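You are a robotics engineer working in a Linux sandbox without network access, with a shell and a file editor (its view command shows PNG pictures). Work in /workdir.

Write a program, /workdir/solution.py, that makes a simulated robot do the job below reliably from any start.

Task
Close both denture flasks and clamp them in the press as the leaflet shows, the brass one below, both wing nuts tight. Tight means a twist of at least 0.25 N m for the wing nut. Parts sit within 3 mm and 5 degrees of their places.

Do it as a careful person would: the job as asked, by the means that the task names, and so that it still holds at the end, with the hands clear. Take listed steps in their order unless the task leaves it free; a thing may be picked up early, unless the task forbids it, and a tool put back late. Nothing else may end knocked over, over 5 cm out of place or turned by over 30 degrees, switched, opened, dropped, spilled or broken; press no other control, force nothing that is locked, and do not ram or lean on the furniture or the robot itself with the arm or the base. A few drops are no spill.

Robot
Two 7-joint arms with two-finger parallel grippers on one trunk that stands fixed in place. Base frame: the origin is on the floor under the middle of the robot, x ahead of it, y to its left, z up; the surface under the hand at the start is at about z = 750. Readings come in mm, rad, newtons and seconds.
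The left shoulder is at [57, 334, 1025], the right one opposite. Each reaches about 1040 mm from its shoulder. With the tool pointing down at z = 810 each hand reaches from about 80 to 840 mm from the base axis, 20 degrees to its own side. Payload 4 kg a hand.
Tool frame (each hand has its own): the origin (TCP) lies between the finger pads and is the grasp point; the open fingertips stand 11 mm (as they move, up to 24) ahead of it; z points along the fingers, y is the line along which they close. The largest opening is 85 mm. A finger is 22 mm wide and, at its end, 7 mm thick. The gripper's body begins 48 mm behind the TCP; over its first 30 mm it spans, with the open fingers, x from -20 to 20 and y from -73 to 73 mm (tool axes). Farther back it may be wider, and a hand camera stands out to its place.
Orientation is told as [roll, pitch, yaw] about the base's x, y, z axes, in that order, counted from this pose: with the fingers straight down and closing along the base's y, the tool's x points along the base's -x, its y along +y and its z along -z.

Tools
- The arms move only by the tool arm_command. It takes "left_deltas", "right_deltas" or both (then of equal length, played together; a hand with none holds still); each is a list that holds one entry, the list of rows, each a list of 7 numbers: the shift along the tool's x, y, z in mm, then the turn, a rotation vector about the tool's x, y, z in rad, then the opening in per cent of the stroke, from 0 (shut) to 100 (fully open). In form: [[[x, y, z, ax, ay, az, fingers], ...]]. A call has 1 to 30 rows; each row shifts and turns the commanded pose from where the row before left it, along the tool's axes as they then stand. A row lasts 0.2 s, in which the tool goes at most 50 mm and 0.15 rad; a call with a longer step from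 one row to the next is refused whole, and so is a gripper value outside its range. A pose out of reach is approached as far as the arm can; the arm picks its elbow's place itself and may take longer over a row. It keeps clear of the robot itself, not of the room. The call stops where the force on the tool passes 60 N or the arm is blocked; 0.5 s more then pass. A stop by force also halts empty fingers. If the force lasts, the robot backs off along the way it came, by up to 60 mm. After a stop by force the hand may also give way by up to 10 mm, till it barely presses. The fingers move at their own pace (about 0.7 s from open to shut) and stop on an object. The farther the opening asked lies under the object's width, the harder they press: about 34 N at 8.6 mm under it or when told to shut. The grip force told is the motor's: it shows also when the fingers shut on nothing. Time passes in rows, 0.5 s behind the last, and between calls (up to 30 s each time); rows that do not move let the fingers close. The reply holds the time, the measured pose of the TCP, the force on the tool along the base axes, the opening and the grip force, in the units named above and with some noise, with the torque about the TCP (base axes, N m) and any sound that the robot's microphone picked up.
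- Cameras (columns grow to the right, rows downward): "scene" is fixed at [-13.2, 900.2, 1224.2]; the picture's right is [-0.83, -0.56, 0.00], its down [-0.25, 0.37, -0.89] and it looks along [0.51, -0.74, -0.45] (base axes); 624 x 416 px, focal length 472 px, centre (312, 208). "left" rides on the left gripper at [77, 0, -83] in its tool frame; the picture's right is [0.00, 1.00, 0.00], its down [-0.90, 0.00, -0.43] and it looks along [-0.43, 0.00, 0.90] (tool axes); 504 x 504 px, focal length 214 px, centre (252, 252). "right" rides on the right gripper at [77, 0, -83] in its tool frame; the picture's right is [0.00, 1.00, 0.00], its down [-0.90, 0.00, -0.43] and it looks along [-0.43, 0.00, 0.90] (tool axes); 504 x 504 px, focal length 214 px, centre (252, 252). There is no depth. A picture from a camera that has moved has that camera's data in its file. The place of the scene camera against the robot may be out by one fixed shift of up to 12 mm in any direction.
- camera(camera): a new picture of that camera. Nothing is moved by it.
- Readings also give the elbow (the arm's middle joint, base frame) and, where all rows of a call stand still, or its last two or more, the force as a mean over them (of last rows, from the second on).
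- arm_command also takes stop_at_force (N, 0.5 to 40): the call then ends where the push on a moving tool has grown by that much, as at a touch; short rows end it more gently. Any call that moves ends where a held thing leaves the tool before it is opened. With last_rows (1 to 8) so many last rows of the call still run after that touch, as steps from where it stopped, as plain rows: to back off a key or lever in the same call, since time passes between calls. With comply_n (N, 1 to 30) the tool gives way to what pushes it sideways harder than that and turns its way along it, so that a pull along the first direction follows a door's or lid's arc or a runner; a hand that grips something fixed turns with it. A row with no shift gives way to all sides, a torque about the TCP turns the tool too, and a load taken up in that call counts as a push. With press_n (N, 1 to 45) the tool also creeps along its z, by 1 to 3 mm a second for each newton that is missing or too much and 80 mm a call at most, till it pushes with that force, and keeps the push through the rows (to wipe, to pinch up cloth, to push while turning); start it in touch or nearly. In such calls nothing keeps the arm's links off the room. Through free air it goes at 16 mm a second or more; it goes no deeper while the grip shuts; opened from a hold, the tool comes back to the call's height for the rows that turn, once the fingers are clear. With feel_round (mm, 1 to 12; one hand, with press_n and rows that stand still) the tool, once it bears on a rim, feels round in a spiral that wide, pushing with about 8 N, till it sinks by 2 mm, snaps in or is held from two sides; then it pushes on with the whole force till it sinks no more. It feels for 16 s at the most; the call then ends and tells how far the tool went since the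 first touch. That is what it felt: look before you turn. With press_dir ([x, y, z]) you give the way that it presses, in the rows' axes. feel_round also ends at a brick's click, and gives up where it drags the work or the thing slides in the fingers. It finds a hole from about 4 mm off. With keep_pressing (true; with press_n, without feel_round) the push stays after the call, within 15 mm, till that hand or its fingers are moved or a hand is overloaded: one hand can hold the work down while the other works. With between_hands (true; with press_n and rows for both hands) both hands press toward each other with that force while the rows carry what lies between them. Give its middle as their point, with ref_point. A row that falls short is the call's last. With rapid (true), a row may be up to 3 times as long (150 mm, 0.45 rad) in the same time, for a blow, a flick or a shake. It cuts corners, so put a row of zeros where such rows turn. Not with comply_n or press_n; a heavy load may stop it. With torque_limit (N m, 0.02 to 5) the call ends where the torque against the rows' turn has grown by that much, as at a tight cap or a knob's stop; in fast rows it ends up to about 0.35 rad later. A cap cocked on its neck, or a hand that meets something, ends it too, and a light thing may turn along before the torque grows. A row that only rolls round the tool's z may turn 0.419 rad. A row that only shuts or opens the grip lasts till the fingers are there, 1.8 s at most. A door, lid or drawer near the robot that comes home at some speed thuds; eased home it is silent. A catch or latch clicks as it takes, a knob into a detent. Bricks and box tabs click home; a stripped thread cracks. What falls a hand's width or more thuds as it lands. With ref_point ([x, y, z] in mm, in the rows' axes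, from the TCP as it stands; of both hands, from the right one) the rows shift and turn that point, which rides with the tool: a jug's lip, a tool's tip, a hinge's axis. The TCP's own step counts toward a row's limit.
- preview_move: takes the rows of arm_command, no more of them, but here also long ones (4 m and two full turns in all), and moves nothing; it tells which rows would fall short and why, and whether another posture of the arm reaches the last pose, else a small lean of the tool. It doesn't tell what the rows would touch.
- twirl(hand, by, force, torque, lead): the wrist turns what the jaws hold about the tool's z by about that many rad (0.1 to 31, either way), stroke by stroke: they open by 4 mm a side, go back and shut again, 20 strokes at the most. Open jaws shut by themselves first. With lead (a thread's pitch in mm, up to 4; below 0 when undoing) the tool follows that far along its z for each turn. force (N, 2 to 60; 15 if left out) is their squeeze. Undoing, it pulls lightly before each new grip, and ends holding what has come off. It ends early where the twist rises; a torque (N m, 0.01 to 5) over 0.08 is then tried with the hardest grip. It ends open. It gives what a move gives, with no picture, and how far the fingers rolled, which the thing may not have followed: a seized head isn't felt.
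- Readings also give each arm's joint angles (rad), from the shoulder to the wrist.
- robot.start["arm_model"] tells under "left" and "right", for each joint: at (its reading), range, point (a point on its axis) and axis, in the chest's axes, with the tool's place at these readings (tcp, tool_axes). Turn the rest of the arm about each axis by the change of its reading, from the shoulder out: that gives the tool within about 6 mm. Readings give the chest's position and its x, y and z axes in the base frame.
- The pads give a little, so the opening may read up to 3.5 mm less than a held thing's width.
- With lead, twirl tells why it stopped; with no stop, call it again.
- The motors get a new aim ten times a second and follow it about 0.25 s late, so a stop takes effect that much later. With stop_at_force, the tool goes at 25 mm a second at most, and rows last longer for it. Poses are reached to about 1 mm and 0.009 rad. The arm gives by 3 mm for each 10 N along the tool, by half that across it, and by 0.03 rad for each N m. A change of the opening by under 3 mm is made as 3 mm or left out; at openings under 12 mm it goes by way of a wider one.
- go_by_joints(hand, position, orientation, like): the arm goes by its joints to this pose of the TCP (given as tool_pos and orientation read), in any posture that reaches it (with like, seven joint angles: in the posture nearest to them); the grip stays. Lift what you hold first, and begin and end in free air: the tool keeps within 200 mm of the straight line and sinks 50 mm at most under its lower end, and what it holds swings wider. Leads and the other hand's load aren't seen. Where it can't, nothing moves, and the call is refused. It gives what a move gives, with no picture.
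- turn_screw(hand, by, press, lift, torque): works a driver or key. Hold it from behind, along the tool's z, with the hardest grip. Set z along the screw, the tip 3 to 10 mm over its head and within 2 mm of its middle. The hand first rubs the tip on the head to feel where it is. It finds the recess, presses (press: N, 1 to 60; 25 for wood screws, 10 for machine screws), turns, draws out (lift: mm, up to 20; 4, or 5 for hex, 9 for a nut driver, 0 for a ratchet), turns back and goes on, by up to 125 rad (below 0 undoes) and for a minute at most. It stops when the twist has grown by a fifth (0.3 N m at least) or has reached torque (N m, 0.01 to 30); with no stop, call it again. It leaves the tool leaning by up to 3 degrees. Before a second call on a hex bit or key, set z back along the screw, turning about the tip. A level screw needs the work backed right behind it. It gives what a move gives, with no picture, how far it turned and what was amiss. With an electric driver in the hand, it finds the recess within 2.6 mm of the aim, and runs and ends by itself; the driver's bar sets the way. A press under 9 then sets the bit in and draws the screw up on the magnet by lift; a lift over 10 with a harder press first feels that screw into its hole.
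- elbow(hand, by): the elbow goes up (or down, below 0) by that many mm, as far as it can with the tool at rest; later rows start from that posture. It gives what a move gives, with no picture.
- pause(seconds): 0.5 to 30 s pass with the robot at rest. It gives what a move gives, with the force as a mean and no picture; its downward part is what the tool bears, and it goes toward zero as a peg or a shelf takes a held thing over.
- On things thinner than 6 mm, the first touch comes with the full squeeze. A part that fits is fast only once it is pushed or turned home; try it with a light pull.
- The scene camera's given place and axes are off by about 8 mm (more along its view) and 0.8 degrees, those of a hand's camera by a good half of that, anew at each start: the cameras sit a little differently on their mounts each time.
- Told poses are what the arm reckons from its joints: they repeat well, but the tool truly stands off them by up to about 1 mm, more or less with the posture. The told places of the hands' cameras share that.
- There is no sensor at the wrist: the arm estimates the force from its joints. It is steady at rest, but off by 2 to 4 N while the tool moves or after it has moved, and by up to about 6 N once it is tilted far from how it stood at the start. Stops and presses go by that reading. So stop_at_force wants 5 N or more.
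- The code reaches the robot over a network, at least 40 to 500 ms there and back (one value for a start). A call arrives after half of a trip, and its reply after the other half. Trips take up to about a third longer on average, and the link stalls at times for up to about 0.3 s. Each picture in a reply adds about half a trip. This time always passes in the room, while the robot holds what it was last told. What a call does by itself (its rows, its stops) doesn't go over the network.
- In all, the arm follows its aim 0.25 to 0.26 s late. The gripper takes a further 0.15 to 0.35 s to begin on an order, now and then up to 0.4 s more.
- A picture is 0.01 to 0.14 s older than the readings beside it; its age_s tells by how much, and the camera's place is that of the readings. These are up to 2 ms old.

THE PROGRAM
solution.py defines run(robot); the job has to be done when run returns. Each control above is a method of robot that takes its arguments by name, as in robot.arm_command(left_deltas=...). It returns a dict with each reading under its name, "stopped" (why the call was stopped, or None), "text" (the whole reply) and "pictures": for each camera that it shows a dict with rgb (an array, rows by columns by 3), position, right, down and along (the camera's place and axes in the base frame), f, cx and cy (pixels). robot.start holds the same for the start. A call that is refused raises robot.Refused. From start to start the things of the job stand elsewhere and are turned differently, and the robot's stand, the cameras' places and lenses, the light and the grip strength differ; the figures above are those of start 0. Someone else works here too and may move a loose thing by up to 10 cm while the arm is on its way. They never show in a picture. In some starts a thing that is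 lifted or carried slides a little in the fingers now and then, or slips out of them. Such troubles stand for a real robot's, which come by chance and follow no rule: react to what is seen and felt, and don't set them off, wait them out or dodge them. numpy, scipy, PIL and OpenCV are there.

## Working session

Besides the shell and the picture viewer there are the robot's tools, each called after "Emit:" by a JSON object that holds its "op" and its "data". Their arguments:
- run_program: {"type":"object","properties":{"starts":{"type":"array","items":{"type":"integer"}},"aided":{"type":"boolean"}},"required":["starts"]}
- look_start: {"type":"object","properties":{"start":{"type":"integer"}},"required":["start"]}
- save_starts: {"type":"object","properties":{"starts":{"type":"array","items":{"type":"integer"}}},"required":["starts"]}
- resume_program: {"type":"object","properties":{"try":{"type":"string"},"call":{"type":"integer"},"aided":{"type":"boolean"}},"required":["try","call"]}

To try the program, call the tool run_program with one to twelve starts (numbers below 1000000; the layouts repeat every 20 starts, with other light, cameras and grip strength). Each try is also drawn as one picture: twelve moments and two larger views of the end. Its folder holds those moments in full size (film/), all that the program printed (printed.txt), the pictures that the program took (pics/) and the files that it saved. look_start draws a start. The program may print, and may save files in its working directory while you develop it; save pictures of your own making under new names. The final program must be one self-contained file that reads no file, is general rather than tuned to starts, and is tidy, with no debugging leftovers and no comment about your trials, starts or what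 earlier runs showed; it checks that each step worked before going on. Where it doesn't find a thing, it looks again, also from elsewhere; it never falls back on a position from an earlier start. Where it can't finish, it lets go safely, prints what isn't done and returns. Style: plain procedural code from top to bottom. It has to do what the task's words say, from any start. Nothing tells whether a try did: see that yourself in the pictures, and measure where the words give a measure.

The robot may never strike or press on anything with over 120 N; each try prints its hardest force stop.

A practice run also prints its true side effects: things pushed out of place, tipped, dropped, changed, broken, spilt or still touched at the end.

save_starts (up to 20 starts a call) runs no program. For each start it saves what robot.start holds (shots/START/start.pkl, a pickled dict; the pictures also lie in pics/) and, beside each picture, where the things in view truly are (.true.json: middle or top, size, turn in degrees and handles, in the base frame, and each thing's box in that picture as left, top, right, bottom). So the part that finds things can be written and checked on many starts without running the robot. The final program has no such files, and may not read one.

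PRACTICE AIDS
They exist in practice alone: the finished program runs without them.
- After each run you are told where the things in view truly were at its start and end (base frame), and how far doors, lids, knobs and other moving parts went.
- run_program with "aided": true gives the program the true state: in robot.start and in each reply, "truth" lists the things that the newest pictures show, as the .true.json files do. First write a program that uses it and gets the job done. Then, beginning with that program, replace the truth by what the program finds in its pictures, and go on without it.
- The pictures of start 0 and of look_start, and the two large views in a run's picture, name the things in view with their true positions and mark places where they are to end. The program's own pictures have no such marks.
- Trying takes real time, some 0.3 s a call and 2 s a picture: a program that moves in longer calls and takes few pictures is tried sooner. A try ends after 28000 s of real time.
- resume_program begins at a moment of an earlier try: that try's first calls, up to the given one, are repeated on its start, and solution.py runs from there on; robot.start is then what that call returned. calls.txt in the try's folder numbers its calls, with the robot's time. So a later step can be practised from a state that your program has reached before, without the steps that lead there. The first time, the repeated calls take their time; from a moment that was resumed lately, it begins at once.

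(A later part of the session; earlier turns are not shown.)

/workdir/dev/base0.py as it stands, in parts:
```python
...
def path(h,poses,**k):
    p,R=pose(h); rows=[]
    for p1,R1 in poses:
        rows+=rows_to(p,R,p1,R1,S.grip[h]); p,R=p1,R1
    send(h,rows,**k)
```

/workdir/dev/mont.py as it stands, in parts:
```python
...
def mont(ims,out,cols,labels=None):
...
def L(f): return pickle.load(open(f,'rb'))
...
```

```bash
cd /workdir; ls; cat dev/base0.py; cat dev/mont.py; cat tru.py; ls runs
```

```text
dev
pics
runs
shots
solution.py
start0
tru.py
view
import numpy as np, cv2, pickle, math
from scipy.spatial.transform import Rotation as Rot
DOWN = np.diag([-1.0, 1.0, -1.0])
class S: pass
def rpy(o): return Rot.from_euler('xyz', o).as_matrix() @ DOWN
def down(yaw): return Rot.from_euler('z', yaw).as_matrix() @ DOWN
def init(robot):
    S.robot=robot; S.r=robot.start; S.grip={'left':100,'right':100}; S.n=0
def pose(h): return np.array(S.r[h+'_tool_pos']), rpy(S.r[h+'_orientation'])
def rows_to(p,R,p1,R1,g,step=45,turn=0.14):
    rv=Rot.from_matrix(R.T@R1).as_rotvec()
    n=int(max(1,math.ceil(np.linalg.norm(p1-p)/step),math.ceil(np.linalg.norm(rv)/turn)))
    rows=[]
    for i in range(n):
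        Ri=R@Rot.from_rotvec(rv*i/n).as_matrix()
        rows.append([*map(float,Ri.T@(p1-p)/n),*map(float,rv/n),g])
    return rows
def send(h,rows,**k):
    for i in range(0,len(rows),30):
        S.r=S.robot.arm_command(**{h+'_deltas':[rows[i:i+30]]},**k)
        if S.r['stopped']: print('STOP',S.r['stopped']); break
    return S.r
def move(h,p1,R1,**k):
    p,R=pose(h); p1=np.array(p1,float)
    send(h,rows_to(p,R,p1,R1,S.grip[h]),**k)
    p,R=pose(h)
    print('move',h,p1.round(1),'err',(p-p1).round(1),Rot.from_matrix(R1.T@R).as_rotvec().round(3),'t',S.r['time_s'],list(S.r['pictures']), S.r[h+'_joint angles'])
def snap(h,name):
    r=S.robot.camera(camera=h); pic=r['pictures'][h]
    pickle.dump(dict(pic=pic,pose=pose(h),truth=r.get('truth')),open(f'{name}.pkl','wb'))
    return r
def cam_pose(c,along,up):
    "tool pose so that camera is at c, looks along `along`; picture's up near `up`"
    a=np.array(along,float);a/=np.linalg.norm(a)
    d=-np.array(up,float);d-=a*(d@a);d/=np.linalg.norm(d)
    r=np.cross(d,a)
    C=np.array([[0,1,0],[-.9027,0,-.4304],[-.4304,0,.9027]]).T
    R=np.array([r,d,a]).T@C.T
    R=Rot.from_matrix(R).as_matrix()
    return np.array(c)-R@[77,0,-83],R
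def move(h,p1,R1,**k):
    p,R=pose(h); p1=np.array(p1,float)
    kk={a:k.pop(a) for a in ('step','turn') if a in k}
    send(h,rows_to(p,R,p1,R1,S.grip[h],**kk),**k)
def T(name):
    r=S.robot.camera(camera='scene')
    return [t for t in r['truth'] if t['name']==name][0]
def grip(h,g):
    S.grip[h]=g; send(h,[[0,0,0,0,0,0,g]])
def yaw_of(h):
    o=S.r[h+'_orientation'][2]; ref=(2.55-S.r[h+'_joint angles'][6])/0.9
    return o+2*math.pi*round((ref-o)/2/math.pi)
def turn_to(h,y1):
    p,R=pose(h); y0=yaw_of(h)
    move(h,p,down(y0))
    n=math.ceil(abs(y1-y0)/0.4)
    if n: send(h,[[0,0,0,0,0,-(y1-y0)/n,S.grip[h]]]*n)
def force(h):
    S.r=S.robot.pause(seconds=1.0); return S.r[h+'_wrist_force'],S.r[h+'_moment'],S.r[h+'_finger_gap'],S.r[h+'_gripper_force']
def tip(g): return 11+math.sqrt(57.15**2-(g/2-5.7)**2)-43.73
def short(t): return t['centre'],t['yaw'],'tilt',t['tilt'],t['foot_top_z']
def path(h,poses,**k):
    p,R=pose(h); rows=[]
    for p1,R1 in poses:
        rows+=rows_to(p,R,p1,R1,S.grip[h]); p,R=p1,R1
    send(h,rows,**k)
import pickle,sys,numpy as np,cv2
def mont(ims,out,cols,labels=None):
    h=max(i.shape[0] for i in ims);w=max(i.shape[1] for i in ims)
    rows=(len(ims)+cols-1)//cols
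    W=np.zeros((rows*h,cols*w,3),np.uint8)
    for k,i in enumerate(ims):
        y,x=k//cols*h,k%cols*w
        W[y:y+i.shape[0],x:x+i.shape[1]]=i
        if labels: cv2.putText(W,str(labels[k]),(x+4,y+16),0,.55,(255,0,0),1,cv2.LINE_AA)
    cv2.imwrite(out,W[...,::-1])
def L(f): return pickle.load(open(f,'rb'))
def crop(im,x0,y0,x1,y1,s): return cv2.resize(im[y0:y1,x0:x1],None,fx=s,fy=s,interpolation=cv2.INTER_CUBIC)
def proj(pic,P):
    d=np.asarray(P,float)-pic['position'];z=d@pic['along']
    return np.stack([pic['cx']+pic['f']*(d@pic['right'])/z,pic['cy']+pic['f']*(d@pic['down'])/z],-1)
def ortho(pic,c,z,half,res,yaw=0):
    g=np.arange(-half,half,res)+res/2
    X,Y=np.meshgrid(g,-g)
    ca,sa=np.cos(yaw),np.sin(yaw)
    P=np.stack([c[0]+ca*X-sa*Y,c[1]+sa*X+ca*Y,np.full_like(X,z)],-1)
    uv=proj(pic,P).astype(np.float32)-0.5
    return cv2.remap(pic['rgb'],uv[...,0],uv[...,1],cv2.INTER_CUBIC)
def grid(im,half,res,step=10):
    im=im.copy()
    for v in range(-int(half//step*step),int(half)+1,step):
        k=int(round((v+half)/res))
        o=im.copy();cv2.line(o,(k,0),(k,im.shape[0]),(0,200,255),1);cv2.line(o,(0,k),(im.shape[1],k),(0,200,255),1)
        im=cv2.addWeighted(im,.6,o,.4,0)
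    return im
import json,glob,sys
def truth(s):
    T={}
    for c in ['scene','left','right']:
        d=json.load(open(f'/workdir/shots/{s}/pics/000_{c}.true.json'))
        for t in d['things']:
            T[(t['name'],tuple(t['centre']))]=t
    return list(T.values())
if __name__=='__main__':
    names=['flask press','brass flask bottom','brass flask ring','brass flask lid','alloy flask bottom','alloy flask ring','alloy flask lid','pressure bar','press spring','wing nut','right flask board','left flask board','flask press leaflet']
    for n in names:
        print(n)
        for s in range(20):
            print('  ',s,' | '.join(f"{[int(v) for v in t['centre']]} {[int(v) for v in t['size']]} y{t['yaw']:.0f} t{t['tilt']} {[int(v) for v in t['foot_top_z']]}" for t in truth(s) if t['name']==n))
    print({t['name'] for s in range(20) for t in truth(s)})
002_start1
003_start0
004_start0
005_start0
006_start0
007_start0
008_start1
008_start2
008_start3
008_start4
008_start5
008_start6
008_start7
008_start8
009_start7
010_start7
011_start7
```

View /workdir/start0/pics/000_scene.png

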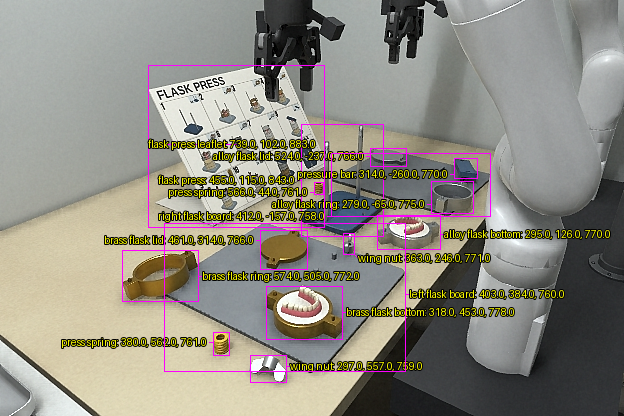

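```bash
cd /workdir; ls view | head -80; ls runs/004_start0; python3 -c "
import sys; sys.path.insert(0,'dev')
from mont import *
d=L('runs/004_start0/leaf0.pkl'); print(d.keys(), d['pic'].keys()); 
for t in d['truth']: print(t)
cv2.imwrite('view/leaf.png',cv2.resize(d['pic']['rgb'],None,fx=2.5,fy=2.5,interpolation=cv2.INTER_CUBIC)[...,::-1])
"; python3 tru.py
```

```text
a.png
r0.png
s0.png
s0l.png
scenes0.png
scenes12.png
scenes18.png
scenes6.png
bar.pkl
bot.pkl
bot_s.pkl
calls.txt
film
film.png
leaf0.pkl
leaf1.pkl
lid.pkl
lid_s.pkl
nut.pkl
nut_s.pkl
pics
press.pkl
press_s.pkl
press_s2.pkl
printed.txt
ring.pkl
ring_s.pkl
solution.py
spring.pkl
dict_keys(['pic', 'pose', 'truth']) dict_keys(['position', 'right', 'down', 'along', 'f', 'cx', 'cy', 'age_s', 'rgb'])
{'name': 'flask press', 'centre': [455.0, 115.0, 843.0], 'size': [164.0, 128.0, 186.0], 'yaw': -90.0, 'tilt': 0, 'foot_top_z': [750.0, 936.0]}
{'name': 'brass flask bottom', 'centre': [318.0, 453.0, 778.0], 'size': [88.0, 124.0, 40.0], 'yaw': -89.0, 'tilt': 0, 'foot_top_z': [758.0, 798.0]}
{'name': 'brass flask ring', 'centre': [574.0, 505.0, 772.0], 'size': [88.0, 124.0, 34.0], 'yaw': -12.0, 'tilt': 7, 'foot_top_z': [747.0, 798.0]}
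{'name': 'brass flask lid', 'centre': [461.0, 314.0, 766.0], 'size': [88.0, 124.0, 16.0], 'yaw': 17.0, 'tilt': 0, 'foot_top_z': [758.0, 774.0]}
{'name': 'alloy flask bottom', 'centre': [295.0, 126.0, 770.0], 'size': [88.0, 124.0, 40.0], 'yaw': -40.0, 'tilt': 0, 'foot_top_z': [750.0, 791.0]}
{'name': 'alloy flask ring', 'centre': [279.0, -65.0, 775.0], 'size': [88.0, 124.0, 34.0], 'yaw': -4.0, 'tilt': 0, 'foot_top_z': [758.0, 792.0]}
{'name': 'alloy flask lid', 'centre': [524.0, -237.0, 766.0], 'size': [88.0, 124.0, 16.0], 'yaw': -108.0, 'tilt': 0, 'foot_top_z': [758.0, 774.0]}
{'name': 'pressure bar', 'centre': [314.0, -260.0, 770.0], 'size': [160.0, 40.0, 12.0], 'yaw': 114.0, 'tilt': 10, 'foot_top_z': [750.0, 789.0]}
{'name': 'press spring', 'centre': [380.0, 562.0, 761.0], 'size': [21.0, 21.0, 22.0], 'yaw': 32.0, 'tilt': 0, 'foot_top_z': [750.0, 772.0]}
{'name': 'press spring', 'centre': [566.0, 44.0, 761.0], 'size': [21.0, 21.0, 22.0], 'yaw': 133.0, 'tilt': 0, 'foot_top_z': [750.0, 772.0]}
{'name': 'wing nut', 'centre': [297.0, 557.0, 759.0], 'size': [49.0, 21.0, 26.0], 'yaw': 12.0, 'tilt': 124, 'foot_top_z': [743.0, 775.0]}
{'name': 'wing nut', 'centre': [363.0, 246.0, 771.0], 'size': [49.0, 21.0, 26.0], 'yaw': -69.0, 'tilt': 0, 'foot_top_z': [758.0, 784.0]}
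{'name': 'flask press leaflet', 'centre': [739.0, 102.0, 883.0], 'size': [420.0, 193.0, 265.0], 'yaw': -91.0, 'tilt': 0, 'foot_top_z': [750.0, 1015.0]}
{'name': 'left flask board', 'centre': [403.0, 384.0, 760.0], 'size': [280.0, 320.0, 20.0], 'yaw': -89.0, 'tilt': 0, 'foot_top_z': [750.0, 770.0]}
flask press
   0 [455, 115, 843] [164, 128, 186] y-90 t0 [750, 936]
   1 [516, 96, 843] [164, 128, 186] y-85 t0 [750, 936]
   2 [588, 64, 843] [164, 128, 186] y-99 t0 [750, 936]
   3 [443, 113, 843] [164, 128, 186] y-91 t0 [750, 936]
   4 [464, 102, 843] [164, 128, 186] y-97 t0 [750, 936]
   5 [633, 61, 843] [164, 128, 186] y-102 t0 [750, 936]
   6 [582, 105, 843] [164, 128, 186] y-97 t0 [750, 936]
   7 [475, 129, 843] [164, 128, 186] y-79 t0 [750, 936]
   8 [495, 111, 843] [164, 128, 186] y-88 t0 [750, 936]
   9 [493, -24, 843] [164, 128, 186] y-83 t0 [750, 936]
   10 [482, 51, 843] [164, 128, 186] y-92 t0 [750, 936]
   11 [442, 113, 843] [164, 128, 186] y-102 t0 [750, 936]
   12 [492, 59, 843] [164, 128, 186] y-87 t0 [750, 936]
   13 [591, 84, 843] [164, 128, 186] y-87 t0 [750, 936]
   14 [583, 55, 843] [164, 128, 186] y-90 t0 [750, 936]
   15 [585, 22, 843] [164, 128, 186] y-100 t0 [750, 936]
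   16 [489, 108, 843] [164, 128, 186] y-100 t0 [750, 936]
   17 [458, 117, 843] [164, 128, 186] y-102 t0 [750, 936]
   18 [477, 52, 843] [164, 128, 186] y-114 t0 [750, 936]
   19 [591, 62, 843] [164, 128, 186] y-77 t0 [750, 936]
brass flask bottom
   0 [318, 453, 778] [88, 124, 40] y-89 t0 [758, 798]
   1 [314, 481, 778] [88, 124, 40] y165 t0 [758, 798]
   2 [332, 472, 778] [88, 124, 40] y-167 t0 [758, 799]
   3 [277, 523, 778] [88, 124, 40] y38 t0 [758, 799]
   4 [281, 246, 778] [88, 124, 40] y-109 t10 [746, 809]
   5 [485, 443, 778] [88, 124, 40] y36 t0 [758, 798]
   6 [342, 421, 778] [88, 124, 40] y-17 t0 [758, 798]
   7 [349, 593, 775] [88, 124, 40] y102 t7 [748, 803]
   8 [346, 448, 778] [88, 124, 40] y72 t0 [758, 798]
   9 [363, 345, 778] [88, 124, 40] y-54 t0 [758, 798]
   10 [284, 428, 778] [88, 124, 40] y-103 t0 [758, 798]
   11 [321, 537, 778] [88, 124, 40] y-56 t0 [758, 798]
   12 [311, 209, 778] [88, 124, 40] y140 t0 [758, 799]
   13 [463, 481, 778] [88, 124, 40] y83 t0 [758, 798]
   14 [424, 103, 770] [88, 124, 40] y-9 t0 [750, 791]
   15 [419, 284, 778] [88, 124, 40] y-88 t0 [758, 799]
   16 [373, 443, 778] [88, 124, 40] y-100 t0 [758, 798]
   17 [406, 564, 777] [88, 124, 40] y-68 t10 [746, 809]
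   18 [288, 438, 778] [88, 124, 40] y13 t0 [758, 798]
   19 [458, 528, 775] [88, 124, 40] y127 t7 [746, 804]
brass flask ring
   0 [574, 505, 772] [88, 124, 34] y-12 t7 [747, 798]
   1 [522, 508, 775] [88, 124, 34] y38 t0 [758, 792]
   2 [571, 419, 775] [88, 124, 34] y-94 t0 [758, 792]
   3 [589, 470, 772] [88, 124, 34] y-22 t7 [748, 797]
   4 [579, 486, 774] [88, 124, 34] y-102 t6 [749, 798]
   5 [668, 506, 772] [88, 124, 34] y70 t7 [748, 796]
   6 [599, 493, 775] [88, 124, 34] y-172 t0 [758, 792]
   7 [534, 544, 775] [88, 124, 34] y102 t0 [758, 792]
   8 [499, 411, 775] [88, 124, 34] y85 t0 [758, 792]
   9 [587, 354, 775] [88, 124, 34] y-55 t7 [749, 801]
   10 [514, 450, 773] [88, 124, 34] y-13 t6 [749, 798]
   11 [525, 519, 775] [88, 124, 34] y167 t0 [758, 793]
   12 [601, 434, 775] [88, 124, 34] y53 t0 [758, 792]
   13 [657, 557, 772] [88, 124, 34] y-74 t7 [748, 796]
   14 [682, 408, 774] [88, 124, 34] y81 t6 [749, 798]
   15 [638, 337, 775] [88, 124, 34] y-95 t0 [758, 792]
   16 [518, 485, 775] [88, 124, 34] y-14 t0 [758, 792]
   17 [587, 490, 773] [88, 124, 34] y-68 t5 [749, 797]
   18 [467, 461, 775] [88, 124, 34] y-13 t0 [758, 792]
   19 [616, 535, 773] [88, 124, 34] y-17 t5 [749, 797]
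brass flask lid
   0 [461, 314, 766] [88, 124, 16] y17 t0 [758, 774]
   1 [528, 271, 766] [88, 124, 16] y90 t0 [758, 774]
   2 [570, 278, 766] [88, 124, 16] y-94 t0 [758, 774]
   3 [499, 320, 766] [88, 124, 16] y-90 t0 [758, 774]
   4 [472, 292, 766] [88, 124, 16] y0 t0 [758, 774]
   5 [617, 235, 766] [88, 124, 16] y82 t0 [758, 774]
   6 [580, 309, 766] [88, 124, 16] y144 t0 [758, 774]
   7 [522, 361, 766] [88, 124, 16] y143 t0 [758, 774]
   8 [487, 273, 766] [88, 124, 16] y-69 t0 [758, 774]
   9 [570, 192, 766] [88, 124, 16] y25 t0 [758, 774]
   10 [476, 252, 766] [88, 124, 16] y158 t0 [758, 774]
   11 [481, 310, 766] [88, 124, 16] y2 t0 [758, 774]
   12 [529, 299, 766] [88, 124, 16] y87 t0 [758, 774]
   13 [589, 274, 766] [88, 124, 16] y-2 t0 [758, 774]
   14 [580, 241, 766] [88, 124, 16] y-32 t0 [758, 774]
   15 [603, 205, 766] [88, 124, 16] y80 t0 [758, 774]
   16 [455, 322, 766] [88, 124, 16] y89 t0 [758, 774]
   17 [282, 180, 758] [88, 124, 16] y13 t0 [750, 766]
   18 [479, 260, 766] [88, 124, 16] y-9 t0 [758, 774]
   19 [430, 127, 758] [88, 124, 16] y170 t0 [750, 766]
alloy flask bottom
   0 [295, 126, 770] [88, 124, 40] y-40 t0 [750, 791]
   1 [307, -132, 778] [88, 124, 40] y-170 t0 [758, 798]
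   2 [381, -170, 778] [88, 124, 40] y58 t0 [758, 798]
   3 [297, -65, 778] [88, 124, 40] y15 t0 [758, 798]
   4 [299, 12, 775] [88, 124, 40] y90 t6 [749, 800]
   5 [457, -180, 778] [88, 124, 40] y-85 t0 [758, 798]
   6 [388, -60, 778] [88, 124, 40] y-47 t0 [758, 798]
   7 [317, -318, 778] [88, 124, 40] y100 t0 [758, 799]
   8 [297, -89, 778] [88, 124, 40] y76 t0 [758, 798]
   9 [321, -40, 770] [88, 124, 40] y51 t0 [750, 791]
   10 [299, -98, 778] [88, 124, 40] y82 t0 [758, 798]
   11 [312, -107, 778] [88, 124, 40] y-95 t0 [758, 798]
   12 [289, -157, 777] [88, 124, 40] y-150 t9 [746, 807]
   13 [444, -123, 778] [88, 124, 40] y-91 t0 [758, 798]
   14 [347, -121, 778] [88, 124, 40] y5 t11 [748, 807]
   15 [352, -108, 777] [88, 124, 40] y-34 t7 [748, 806]
   16 [295, -1, 776] [88, 124, 40] y141 t6 [747, 805]
   17 [276, -31, 778] [88, 124, 40] y70 t0 [758, 798]
   18 [301, -196, 778] [88, 124, 40] y74 t0 [758, 798]
   19 [445, -162, 778] [88, 124, 40] y30 t0 [758, 798]
alloy flask ring
   0 [279, -65, 775] [88, 124, 34] y-4 t0 [758, 792]
   1 [521, -155, 775] [88, 124, 34] y-156 t0 [758, 792]
   2 [571, -119, 775] [88, 124, 34] y-34 t0 [758, 792]
   3 [472, -113, 775] [88, 124, 34] y105 t0 [758, 792]
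   4 [532, -115, 775] [88, 124, 34] y3 t0 [758, 792]
   5 [610, -157, 775] [88, 124, 34] y-104 t0 [758, 792]
   6 [613, -83, 775] [88, 124, 34] y75 t0 [758, 792]
   7 [541, -114, 775] [88, 124, 34] y-90 t0 [758, 792]
   8 [506, -147, 775] [88, 124, 34] y-89 t0 [758, 792]
   9 [332, -268, 775] [88, 124, 34] y70 t0 [758, 792]
   10 [492, -156, 775] [88, 124, 34] y-94 t0 [758, 792]
   11 [477, -102, 775] [88, 124, 34] y-123 t0 [758, 792]
   12 [308, 49, 767] [88, 124, 34] y-4 t0 [750, 784]
   13 [598, -116, 775] [88, 124, 34] y-71 t0 [758, 792]
   14 [485, -116, 775] [88, 124, 34] y-91 t0 [758, 792]
   15 [576, -193, 775] [88, 124, 34] y-91 t0 [758, 792]
   16 [521, -59, 775] [88, 124, 34] y93 t0 [758, 792]
   17 [536, -112, 775] [88, 124, 34] y-178 t0 [758, 792]
   18 [505, -160, 775] [88, 124, 34] y12 t0 [758, 792]
   19 [633, -142, 775] [88, 124, 34] y-53 t0 [758, 792]
alloy flask lid
   0 [524, -237, 766] [88, 124, 16] y-108 t0 [758, 774]
   1 [503, -335, 766] [88, 124, 16] y-66 t10 [746, 785]
   2 [586, -288, 766] [88, 124, 16] y175 t0 [758, 774]
   3 [539, -292, 765] [88, 124, 16] y-60 t10 [746, 785]
   4 [519, -290, 766] [88, 124, 16] y76 t0 [758, 774]
   5 [653, -353, 766] [88, 124, 16] y109 t0 [758, 774]
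   6 [651, -298, 766] [88, 124, 16] y158 t0 [758, 775]
   7 [556, -317, 766] [88, 124, 16] y-132 t0 [758, 774]
   8 [566, -296, 764] [88, 124, 16] y114 t8 [747, 781]
   9 [602, -382, 766] [88, 124, 16] y110 t0 [758, 774]
   10 [545, -364, 766] [88, 124, 16] y14 t0 [758, 775]
   11 [484, -338, 765] [88, 124, 16] y10 t6 [750, 780]
   12 [585, -121, 766] [88, 124, 16] y-5 t0 [758, 774]
   13 [552, -352, 764] [88, 124, 16] y148 t6 [748, 781]
   14 [615, -301, 766] [88, 124, 16] y-103 t0 [758, 774]
   15 [595, -413, 765] [88, 124, 16] y149 t7 [748, 782]
   16 [413, -213, 766] [88, 124, 16] y162 t0 [758, 774]
   17 [490, -305, 765] [88, 124, 16] y135 t7 [747, 783]
   18 [559, -317, 765] [88, 124, 16] y-50 t7 [747, 783]
   19 [695, -303, 766] [88, 124, 16] y46 t0 [758, 774]
pressure bar
   0 [314, -260, 770] [160, 40, 12] y114 t10 [750, 789]
   1 [330, -341, 766] [160, 40, 12] y-108 t7 [750, 782]
   2 [389, -338, 767] [160, 40, 12] y81 t8 [750, 785]
   3 [399, -291, 763] [160, 40, 12] y93 t5 [750, 777]
   4 [328, -224, 770] [160, 40, 12] y123 t5 [758, 782]
   5 [472, -347, 768] [160, 40, 12] y-108 t5 [754, 781]
   6 [370, -229, 764] [160, 40, 12] y92 t0 [758, 770]
   7 [430, -310, 767] [160, 40, 12] y98 t8 [750, 785]
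   8 [405, -294, 765] [160, 40, 12] y-79 t7 [750, 781]
   9 [357, -494, 766] [160, 40, 12] y-60 t7 [750, 782]
   10 [350, -372, 762] [160, 40, 12] y-143 t5 [750, 775]
   11 [334, -296, 772] [160, 40, 12] y55 t0 [766, 778]
   12 [615, -365, 763] [160, 40, 12] y84 t5 [750, 775]
   13 [371, -288, 764] [160, 40, 12] y-79 t0 [758, 770]
   14 [372, -286, 768] [160, 40, 12] y-97 t11 [757, 779]
   15 [434, -358, 771] [160, 40, 12] y134 t11 [755, 787]
   16 [274, -231, 768] [160, 40, 12] y-89 t13 [758, 779]
   17 [422, -78, 764] [160, 40, 12] y67 t0 [758, 770]
   18 [398, -369, 763] [160, 40, 12] y48 t6 [750, 777]
   19 [431, -363, 764] [160, 40, 12] y-62 t0 [758, 770]
press spring
   0 [380, 562, 761] [21, 21, 22] y32 t0 [750, 772] | [566, 44, 761] [21, 21, 22] y133 t0 [750, 772]
   1 [408, 229, 760] [21, 21, 22] y175 t90 [747, 773] | [348, 58, 761] [21, 21, 22] y-125 t0 [750, 772]
   2 [746, 407, 761] [21, 21, 22] y39 t0 [750, 772] | [579, 182, 760] [21, 21, 22] y170 t90 [747, 773]
   3 [332, 216, 761] [21, 21, 22] y-87 t0 [750, 772] | [320, 53, 761] [21, 21, 22] y10 t0 [750, 772]
   4 [479, 420, 769] [21, 21, 22] y132 t0 [758, 780] | [571, 134, 761] [21, 21, 22] y-133 t0 [750, 772]
   5 [682, 370, 769] [21, 21, 22] y104 t0 [758, 780] | [359, 309, 761] [21, 21, 22] y-149 t0 [750, 772]
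   6 [354, 192, 761] [21, 21, 22] y-159 t0 [750, 772] | [469, 109, 761] [21, 21, 22] y-1 t0 [750, 772]
   7 [337, 460, 769] [21, 21, 22] y-76 t0 [758, 780] | [352, 79, 761] [21, 21, 22] y61 t0 [750, 772]
   8 [391, 599, 761] [21, 21, 22] y-145 t0 [750, 772] | [329, 276, 769] [21, 21, 22] y150 t0 [758, 780]
   9 [476, 175, 769] [21, 21, 22] y-167 t0 [758, 780] | [625, -88, 761] [21, 21, 22] y179 t0 [750, 772]
   10 [344, 231, 769] [21, 21, 22] y-141 t0 [758, 780] | [320, 142, 761] [21, 21, 22] y-102 t0 [750, 772]
   11 [319, 196, 761] [21, 21, 22] y176 t0 [750, 772] | [314, 52, 761] [21, 21, 22] y-150 t0 [750, 772]
   12 [471, 523, 761] [21, 21, 22] y-67 t0 [750, 772] | [388, -29, 761] [21, 21, 22] y-76 t0 [750, 772]
   13 [709, 357, 769] [21, 21, 22] y141 t0 [758, 780] | [447, 127, 761] [21, 21, 22] y-119 t0 [750, 772]
   14 [638, 534, 761] [21, 21, 22] y97 t0 [750, 772] | [370, 503, 760] [21, 21, 22] y-176 t90 [747, 773]
   15 [393, 0, 761] [21, 21, 22] y-130 t0 [750, 772] | [403, 451, 760] [21, 21, 22] y5 t90 [745, 775]
   16 [301, 174, 761] [21, 21, 22] y-120 t0 [750, 772] | [382, 590, 761] [21, 21, 22] y-92 t0 [750, 772]
   17 [502, 351, 769] [21, 21, 22] y-152 t0 [758, 780] | [318, 438, 769] [21, 21, 22] y-107 t0 [758, 780]
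   18 [400, 285, 769] [21, 21, 22] y132 t0 [758, 780] | [273, 56, 761] [21, 21, 22] y-114 t0 [750, 772]
   19 [372, 413, 761] [21, 21, 22] y103 t0 [750, 772] | [462, -29, 761] [21, 21, 22] y126 t0 [750, 772]
wing nut
   0 [297, 557, 759] [49, 21, 26] y12 t124 [743, 775] | [363, 246, 771] [49, 21, 26] y-69 t0 [758, 784]
   1 [362, 352, 771] [49, 21, 26] y-170 t0 [758, 784] | [327, 213, 763] [49, 21, 26] y-58 t0 [750, 776]
   2 [445, 121, 763] [49, 21, 26] y85 t0 [750, 776] | [445, 31, 763] [49, 21, 26] y112 t0 [750, 776]
   3 [332, 162, 763] [49, 21, 26] y101 t0 [750, 776] | [422, 583, 763] [49, 21, 26] y-84 t0 [750, 776]
   4 [248, 91, 763] [49, 21, 26] y-157 t0 [750, 776] | [350, 560, 763] [49, 21, 26] y-159 t0 [750, 776]
   5 [501, 66, 763] [49, 21, 26] y147 t0 [750, 776] | [411, 232, 771] [49, 21, 26] y-130 t0 [758, 784]
   6 [333, 66, 763] [49, 21, 26] y-72 t0 [750, 776] | [340, 289, 771] [49, 21, 26] y162 t0 [758, 784]
   7 [326, 153, 763] [49, 21, 26] y-130 t0 [750, 776] | [347, 295, 771] [49, 21, 26] y65 t0 [758, 784]
   8 [243, 131, 763] [49, 21, 26] y-74 t0 [750, 776] | [302, 329, 771] [49, 21, 26] y-136 t0 [758, 784]
   9 [298, 82, 763] [49, 21, 26] y71 t0 [750, 776] | [270, 195, 763] [49, 21, 26] y115 t0 [750, 776]
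   10 [297, 203, 771] [49, 21, 26] y81 t0 [758, 784] | [346, 7, 763] [49, 21, 26] y21 t0 [750, 776]
   11 [384, 347, 771] [49, 21, 26] y-147 t0 [758, 784] | [291, 135, 763] [49, 21, 26] y68 t0 [750, 776]
   12 [408, 549, 763] [49, 21, 26] y159 t0 [750, 776] | [628, 136, 763] [49, 21, 26] y-133 t0 [750, 776]
   13 [366, 359, 763] [49, 21, 26] y65 t0 [750, 776] | [465, 79, 763] [49, 21, 26] y-170 t0 [750, 776]
   14 [409, 412, 771] [49, 21, 26] y112 t0 [758, 784] | [344, -4, 763] [49, 21, 26] y151 t0 [750, 776]
   15 [375, 91, 763] [49, 21, 26] y65 t0 [750, 776] | [323, 249, 763] [49, 21, 26] y-90 t0 [750, 776]
   16 [198, 434, 763] [49, 21, 26] y-40 t0 [750, 776] | [368, 137, 763] [49, 21, 26] y96 t0 [750, 776]
   17 [305, 79, 763] [49, 21, 26] y-176 t0 [750, 776] | [244, 389, 771] [49, 21, 26] y-148 t0 [758, 784]
   18 [338, 57, 763] [49, 21, 26] y-107 t0 [750, 776] | [300, 204, 760] [49, 21, 26] y-10 t90 [744, 777]
   19 [667, 286, 771] [49, 21, 26] y105 t0 [758, 784] | [552, 235, 771] [49, 21, 26] y-99 t0 [758, 784]
right flask board
   0 [412, -157, 758] [280, 320, 16] y-94 t0 [750, 766]
   1 [458, -196, 758] [280, 320, 16] y-87 t0 [750, 766]
   2 [505, -210, 758] [280, 320, 16] y-90 t0 [750, 766]
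   3 [400, -145, 758] [280, 320, 16] y-91 t0 [750, 766]
   4 [400, -167, 758] [280, 320, 16] y-94 t0 [750, 766]
   5 [547, -243, 758] [280, 320, 16] y-85 t0 [750, 766]
   6 [505, -171, 758] [280, 320, 16] y-89 t0 [750, 766]
   7 [457, -184, 758] [280, 320, 16] y-90 t0 [750, 766]
   8 [419, -144, 758] [280, 320, 16] y-89 t0 [750, 766]
   9 [444, -343, 758] [280, 320, 16] y-87 t0 [750, 766]
   10 [404, -220, 758] [280, 320, 16] y-94 t0 [750, 766]
   11 [395, -196, 758] [280, 320, 16] y-81 t0 [750, 766]
   12 [464, -221, 758] [280, 320, 16] y-86 t0 [750, 766]
   13 [527, -195, 758] [280, 320, 16] y-91 t0 [750, 766]
   14 [508, -194, 758] [280, 320, 16] y-92 t0 [750, 766]
   15 [491, -262, 758] [280, 320, 16] y-91 t0 [750, 766]
   16 [405, -160, 758] [280, 320, 16] y-90 t0 [750, 766]
   17 [407, -148, 758] [280, 320, 16] y-95 t0 [750, 766]
   18 [390, -224, 758] [280, 320, 16] y-90 t0 [750, 766]
   19 [563, -234, 758] [280, 320, 16] y-88 t0 [750, 766]
left flask board
   0 [403, 384, 760] [280, 320, 20] y-89 t0 [750, 770]
   1 [455, 390, 760] [280, 320, 20] y-90 t0 [750, 770]
   2 [482, 355, 760] [280, 320, 20] y-94 t0 [750, 770]
   3 [405, 390, 760] [280, 320, 20] y-90 t0 [750, 770]
   4 [405, 390, 760] [280, 320, 20] y-90 t0 [750, 770]
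   5 [556, 344, 760] [280, 320, 20] y-93 t0 [750, 770]
   6 [480, 396, 760] [280, 320, 20] y-93 t0 [750, 770]
   7 [465, 429, 760] [280, 320, 20] y-91 t0 [750, 770]
   8 [405, 390, 760] [280, 320, 20] y-90 t0 [750, 770]
   9 [455, 240, 760] [280, 320, 20] y-90 t0 [750, 770]
   10 [373, 317, 760] [280, 320, 20] y-90 t0 [750, 770]
   11 [392, 413, 760] [280, 320, 20] y-90 t0 [750, 770]
   12 [455, 340, 760] [280, 320, 20] y-90 t0 [750, 770]
   13 [555, 390, 760] [280, 320, 20] y-90 t0 [750, 770]
   14 [505, 340, 760] [280, 320, 20] y-90 t0 [750, 770]
   15 [505, 290, 760] [280, 320, 20] y-90 t0 [750, 770]
   16 [405, 390, 760] [280, 320, 20] y-90 t0 [750, 770]
   17 [401, 419, 760] [280, 320, 20] y-90 t0 [750, 770]
   18 [408, 358, 760] [280, 320, 20] y-95 t0 [750, 770]
   19 [567, 368, 760] [280, 320, 20] y-88 t0 [750, 770]
flask press leaflet
   0 [739, 102, 883] [420, 193, 265] y-91 t0 [750, 1015]
   1 [757, 139, 883] [420, 193, 265] y-88 t0 [750, 1015]
   2 [834, 95, 883] [420, 193, 265] y-79 t0 [750, 1015]
   3 [729, 132, 883] [420, 193, 265] y-92 t0 [750, 1015]
   4 [711, 147, 883] [420, 193, 265] y-89 t0 [750, 1015]
   5 
   6 [822, 99, 883] [420, 193, 265] y-84 t0 [750, 1015]
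   7 [785, 105, 883] [420, 193, 265] y-92 t0 [750, 1015]
   8 [744, 110, 883] [420, 193, 265] y-93 t0 [750, 1015]
   9 [760, -30, 883] [420, 193, 265] y-89 t0 [750, 1015]
   10 [697, 74, 883] [420, 193, 265] y-92 t0 [750, 1015]
   11 [733, 111, 883] [420, 193, 265] y-80 t0 [750, 1015]
   12 [792, 66, 883] [420, 193, 265] y-86 t0 [750, 1015]
   13 [864, 112, 883] [420, 193, 265] y-96 t0 [750, 1015]
   14 
   15 
   16 [727, 115, 883] [420, 193, 265] y-91 t0 [750, 1015]
   17 [719, 118, 883] [420, 193, 265] y-90 t0 [750, 1015]
   18 [740, 31, 883] [420, 193, 265] y-97 t0 [750, 1015]
   19 
{'flask press', 'brass flask lid', 'alloy flask bottom', 'alloy flask lid', 'pressure bar', 'wing nut', 'right flask board', 'press spring', 'left flask board', 'brass flask ring', 'alloy flask ring', 'brass flask bottom', 'flask press leaflet'}
```

View /workdir/view/leaf.png

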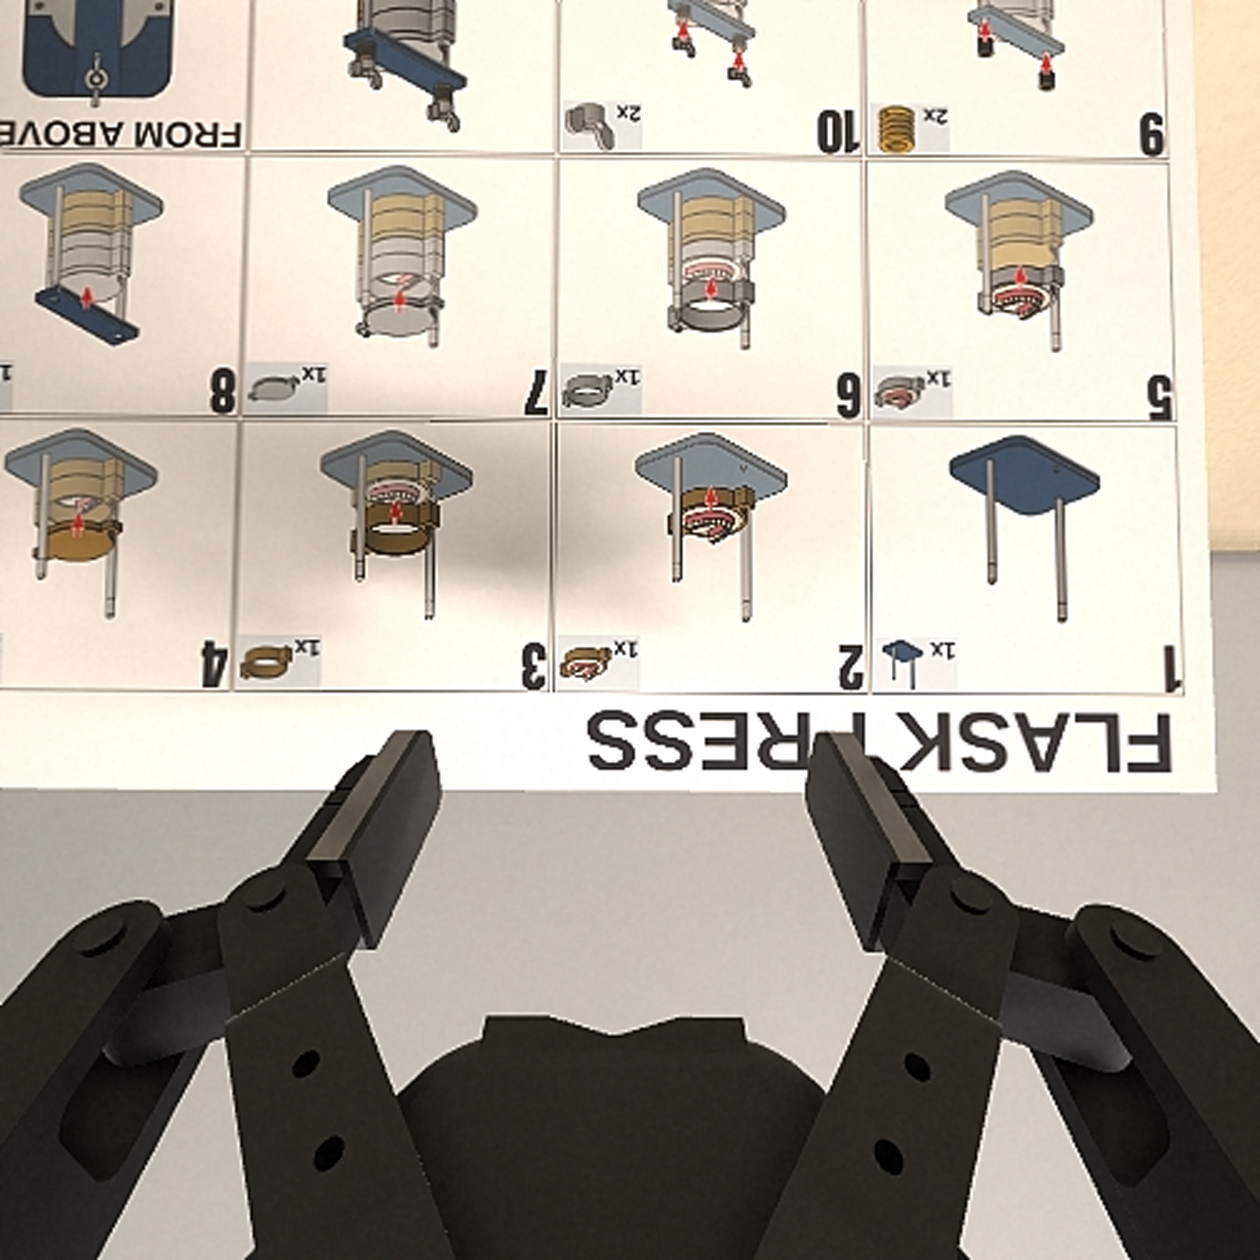

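```bash
cd /workdir; python3 -c "
import sys; sys.path.insert(0,'dev')
from mont import *
ns='bar lid lid_s ring ring_s bot bot_s nut nut_s press press_s press_s2'.split()
ims=[L(f'runs/004_start0/{n}.pkl')['pic']['rgb'][:330] for n in ns]
mont(ims,'view/a.png',3,ns)
"
```

```text
(no output)
```

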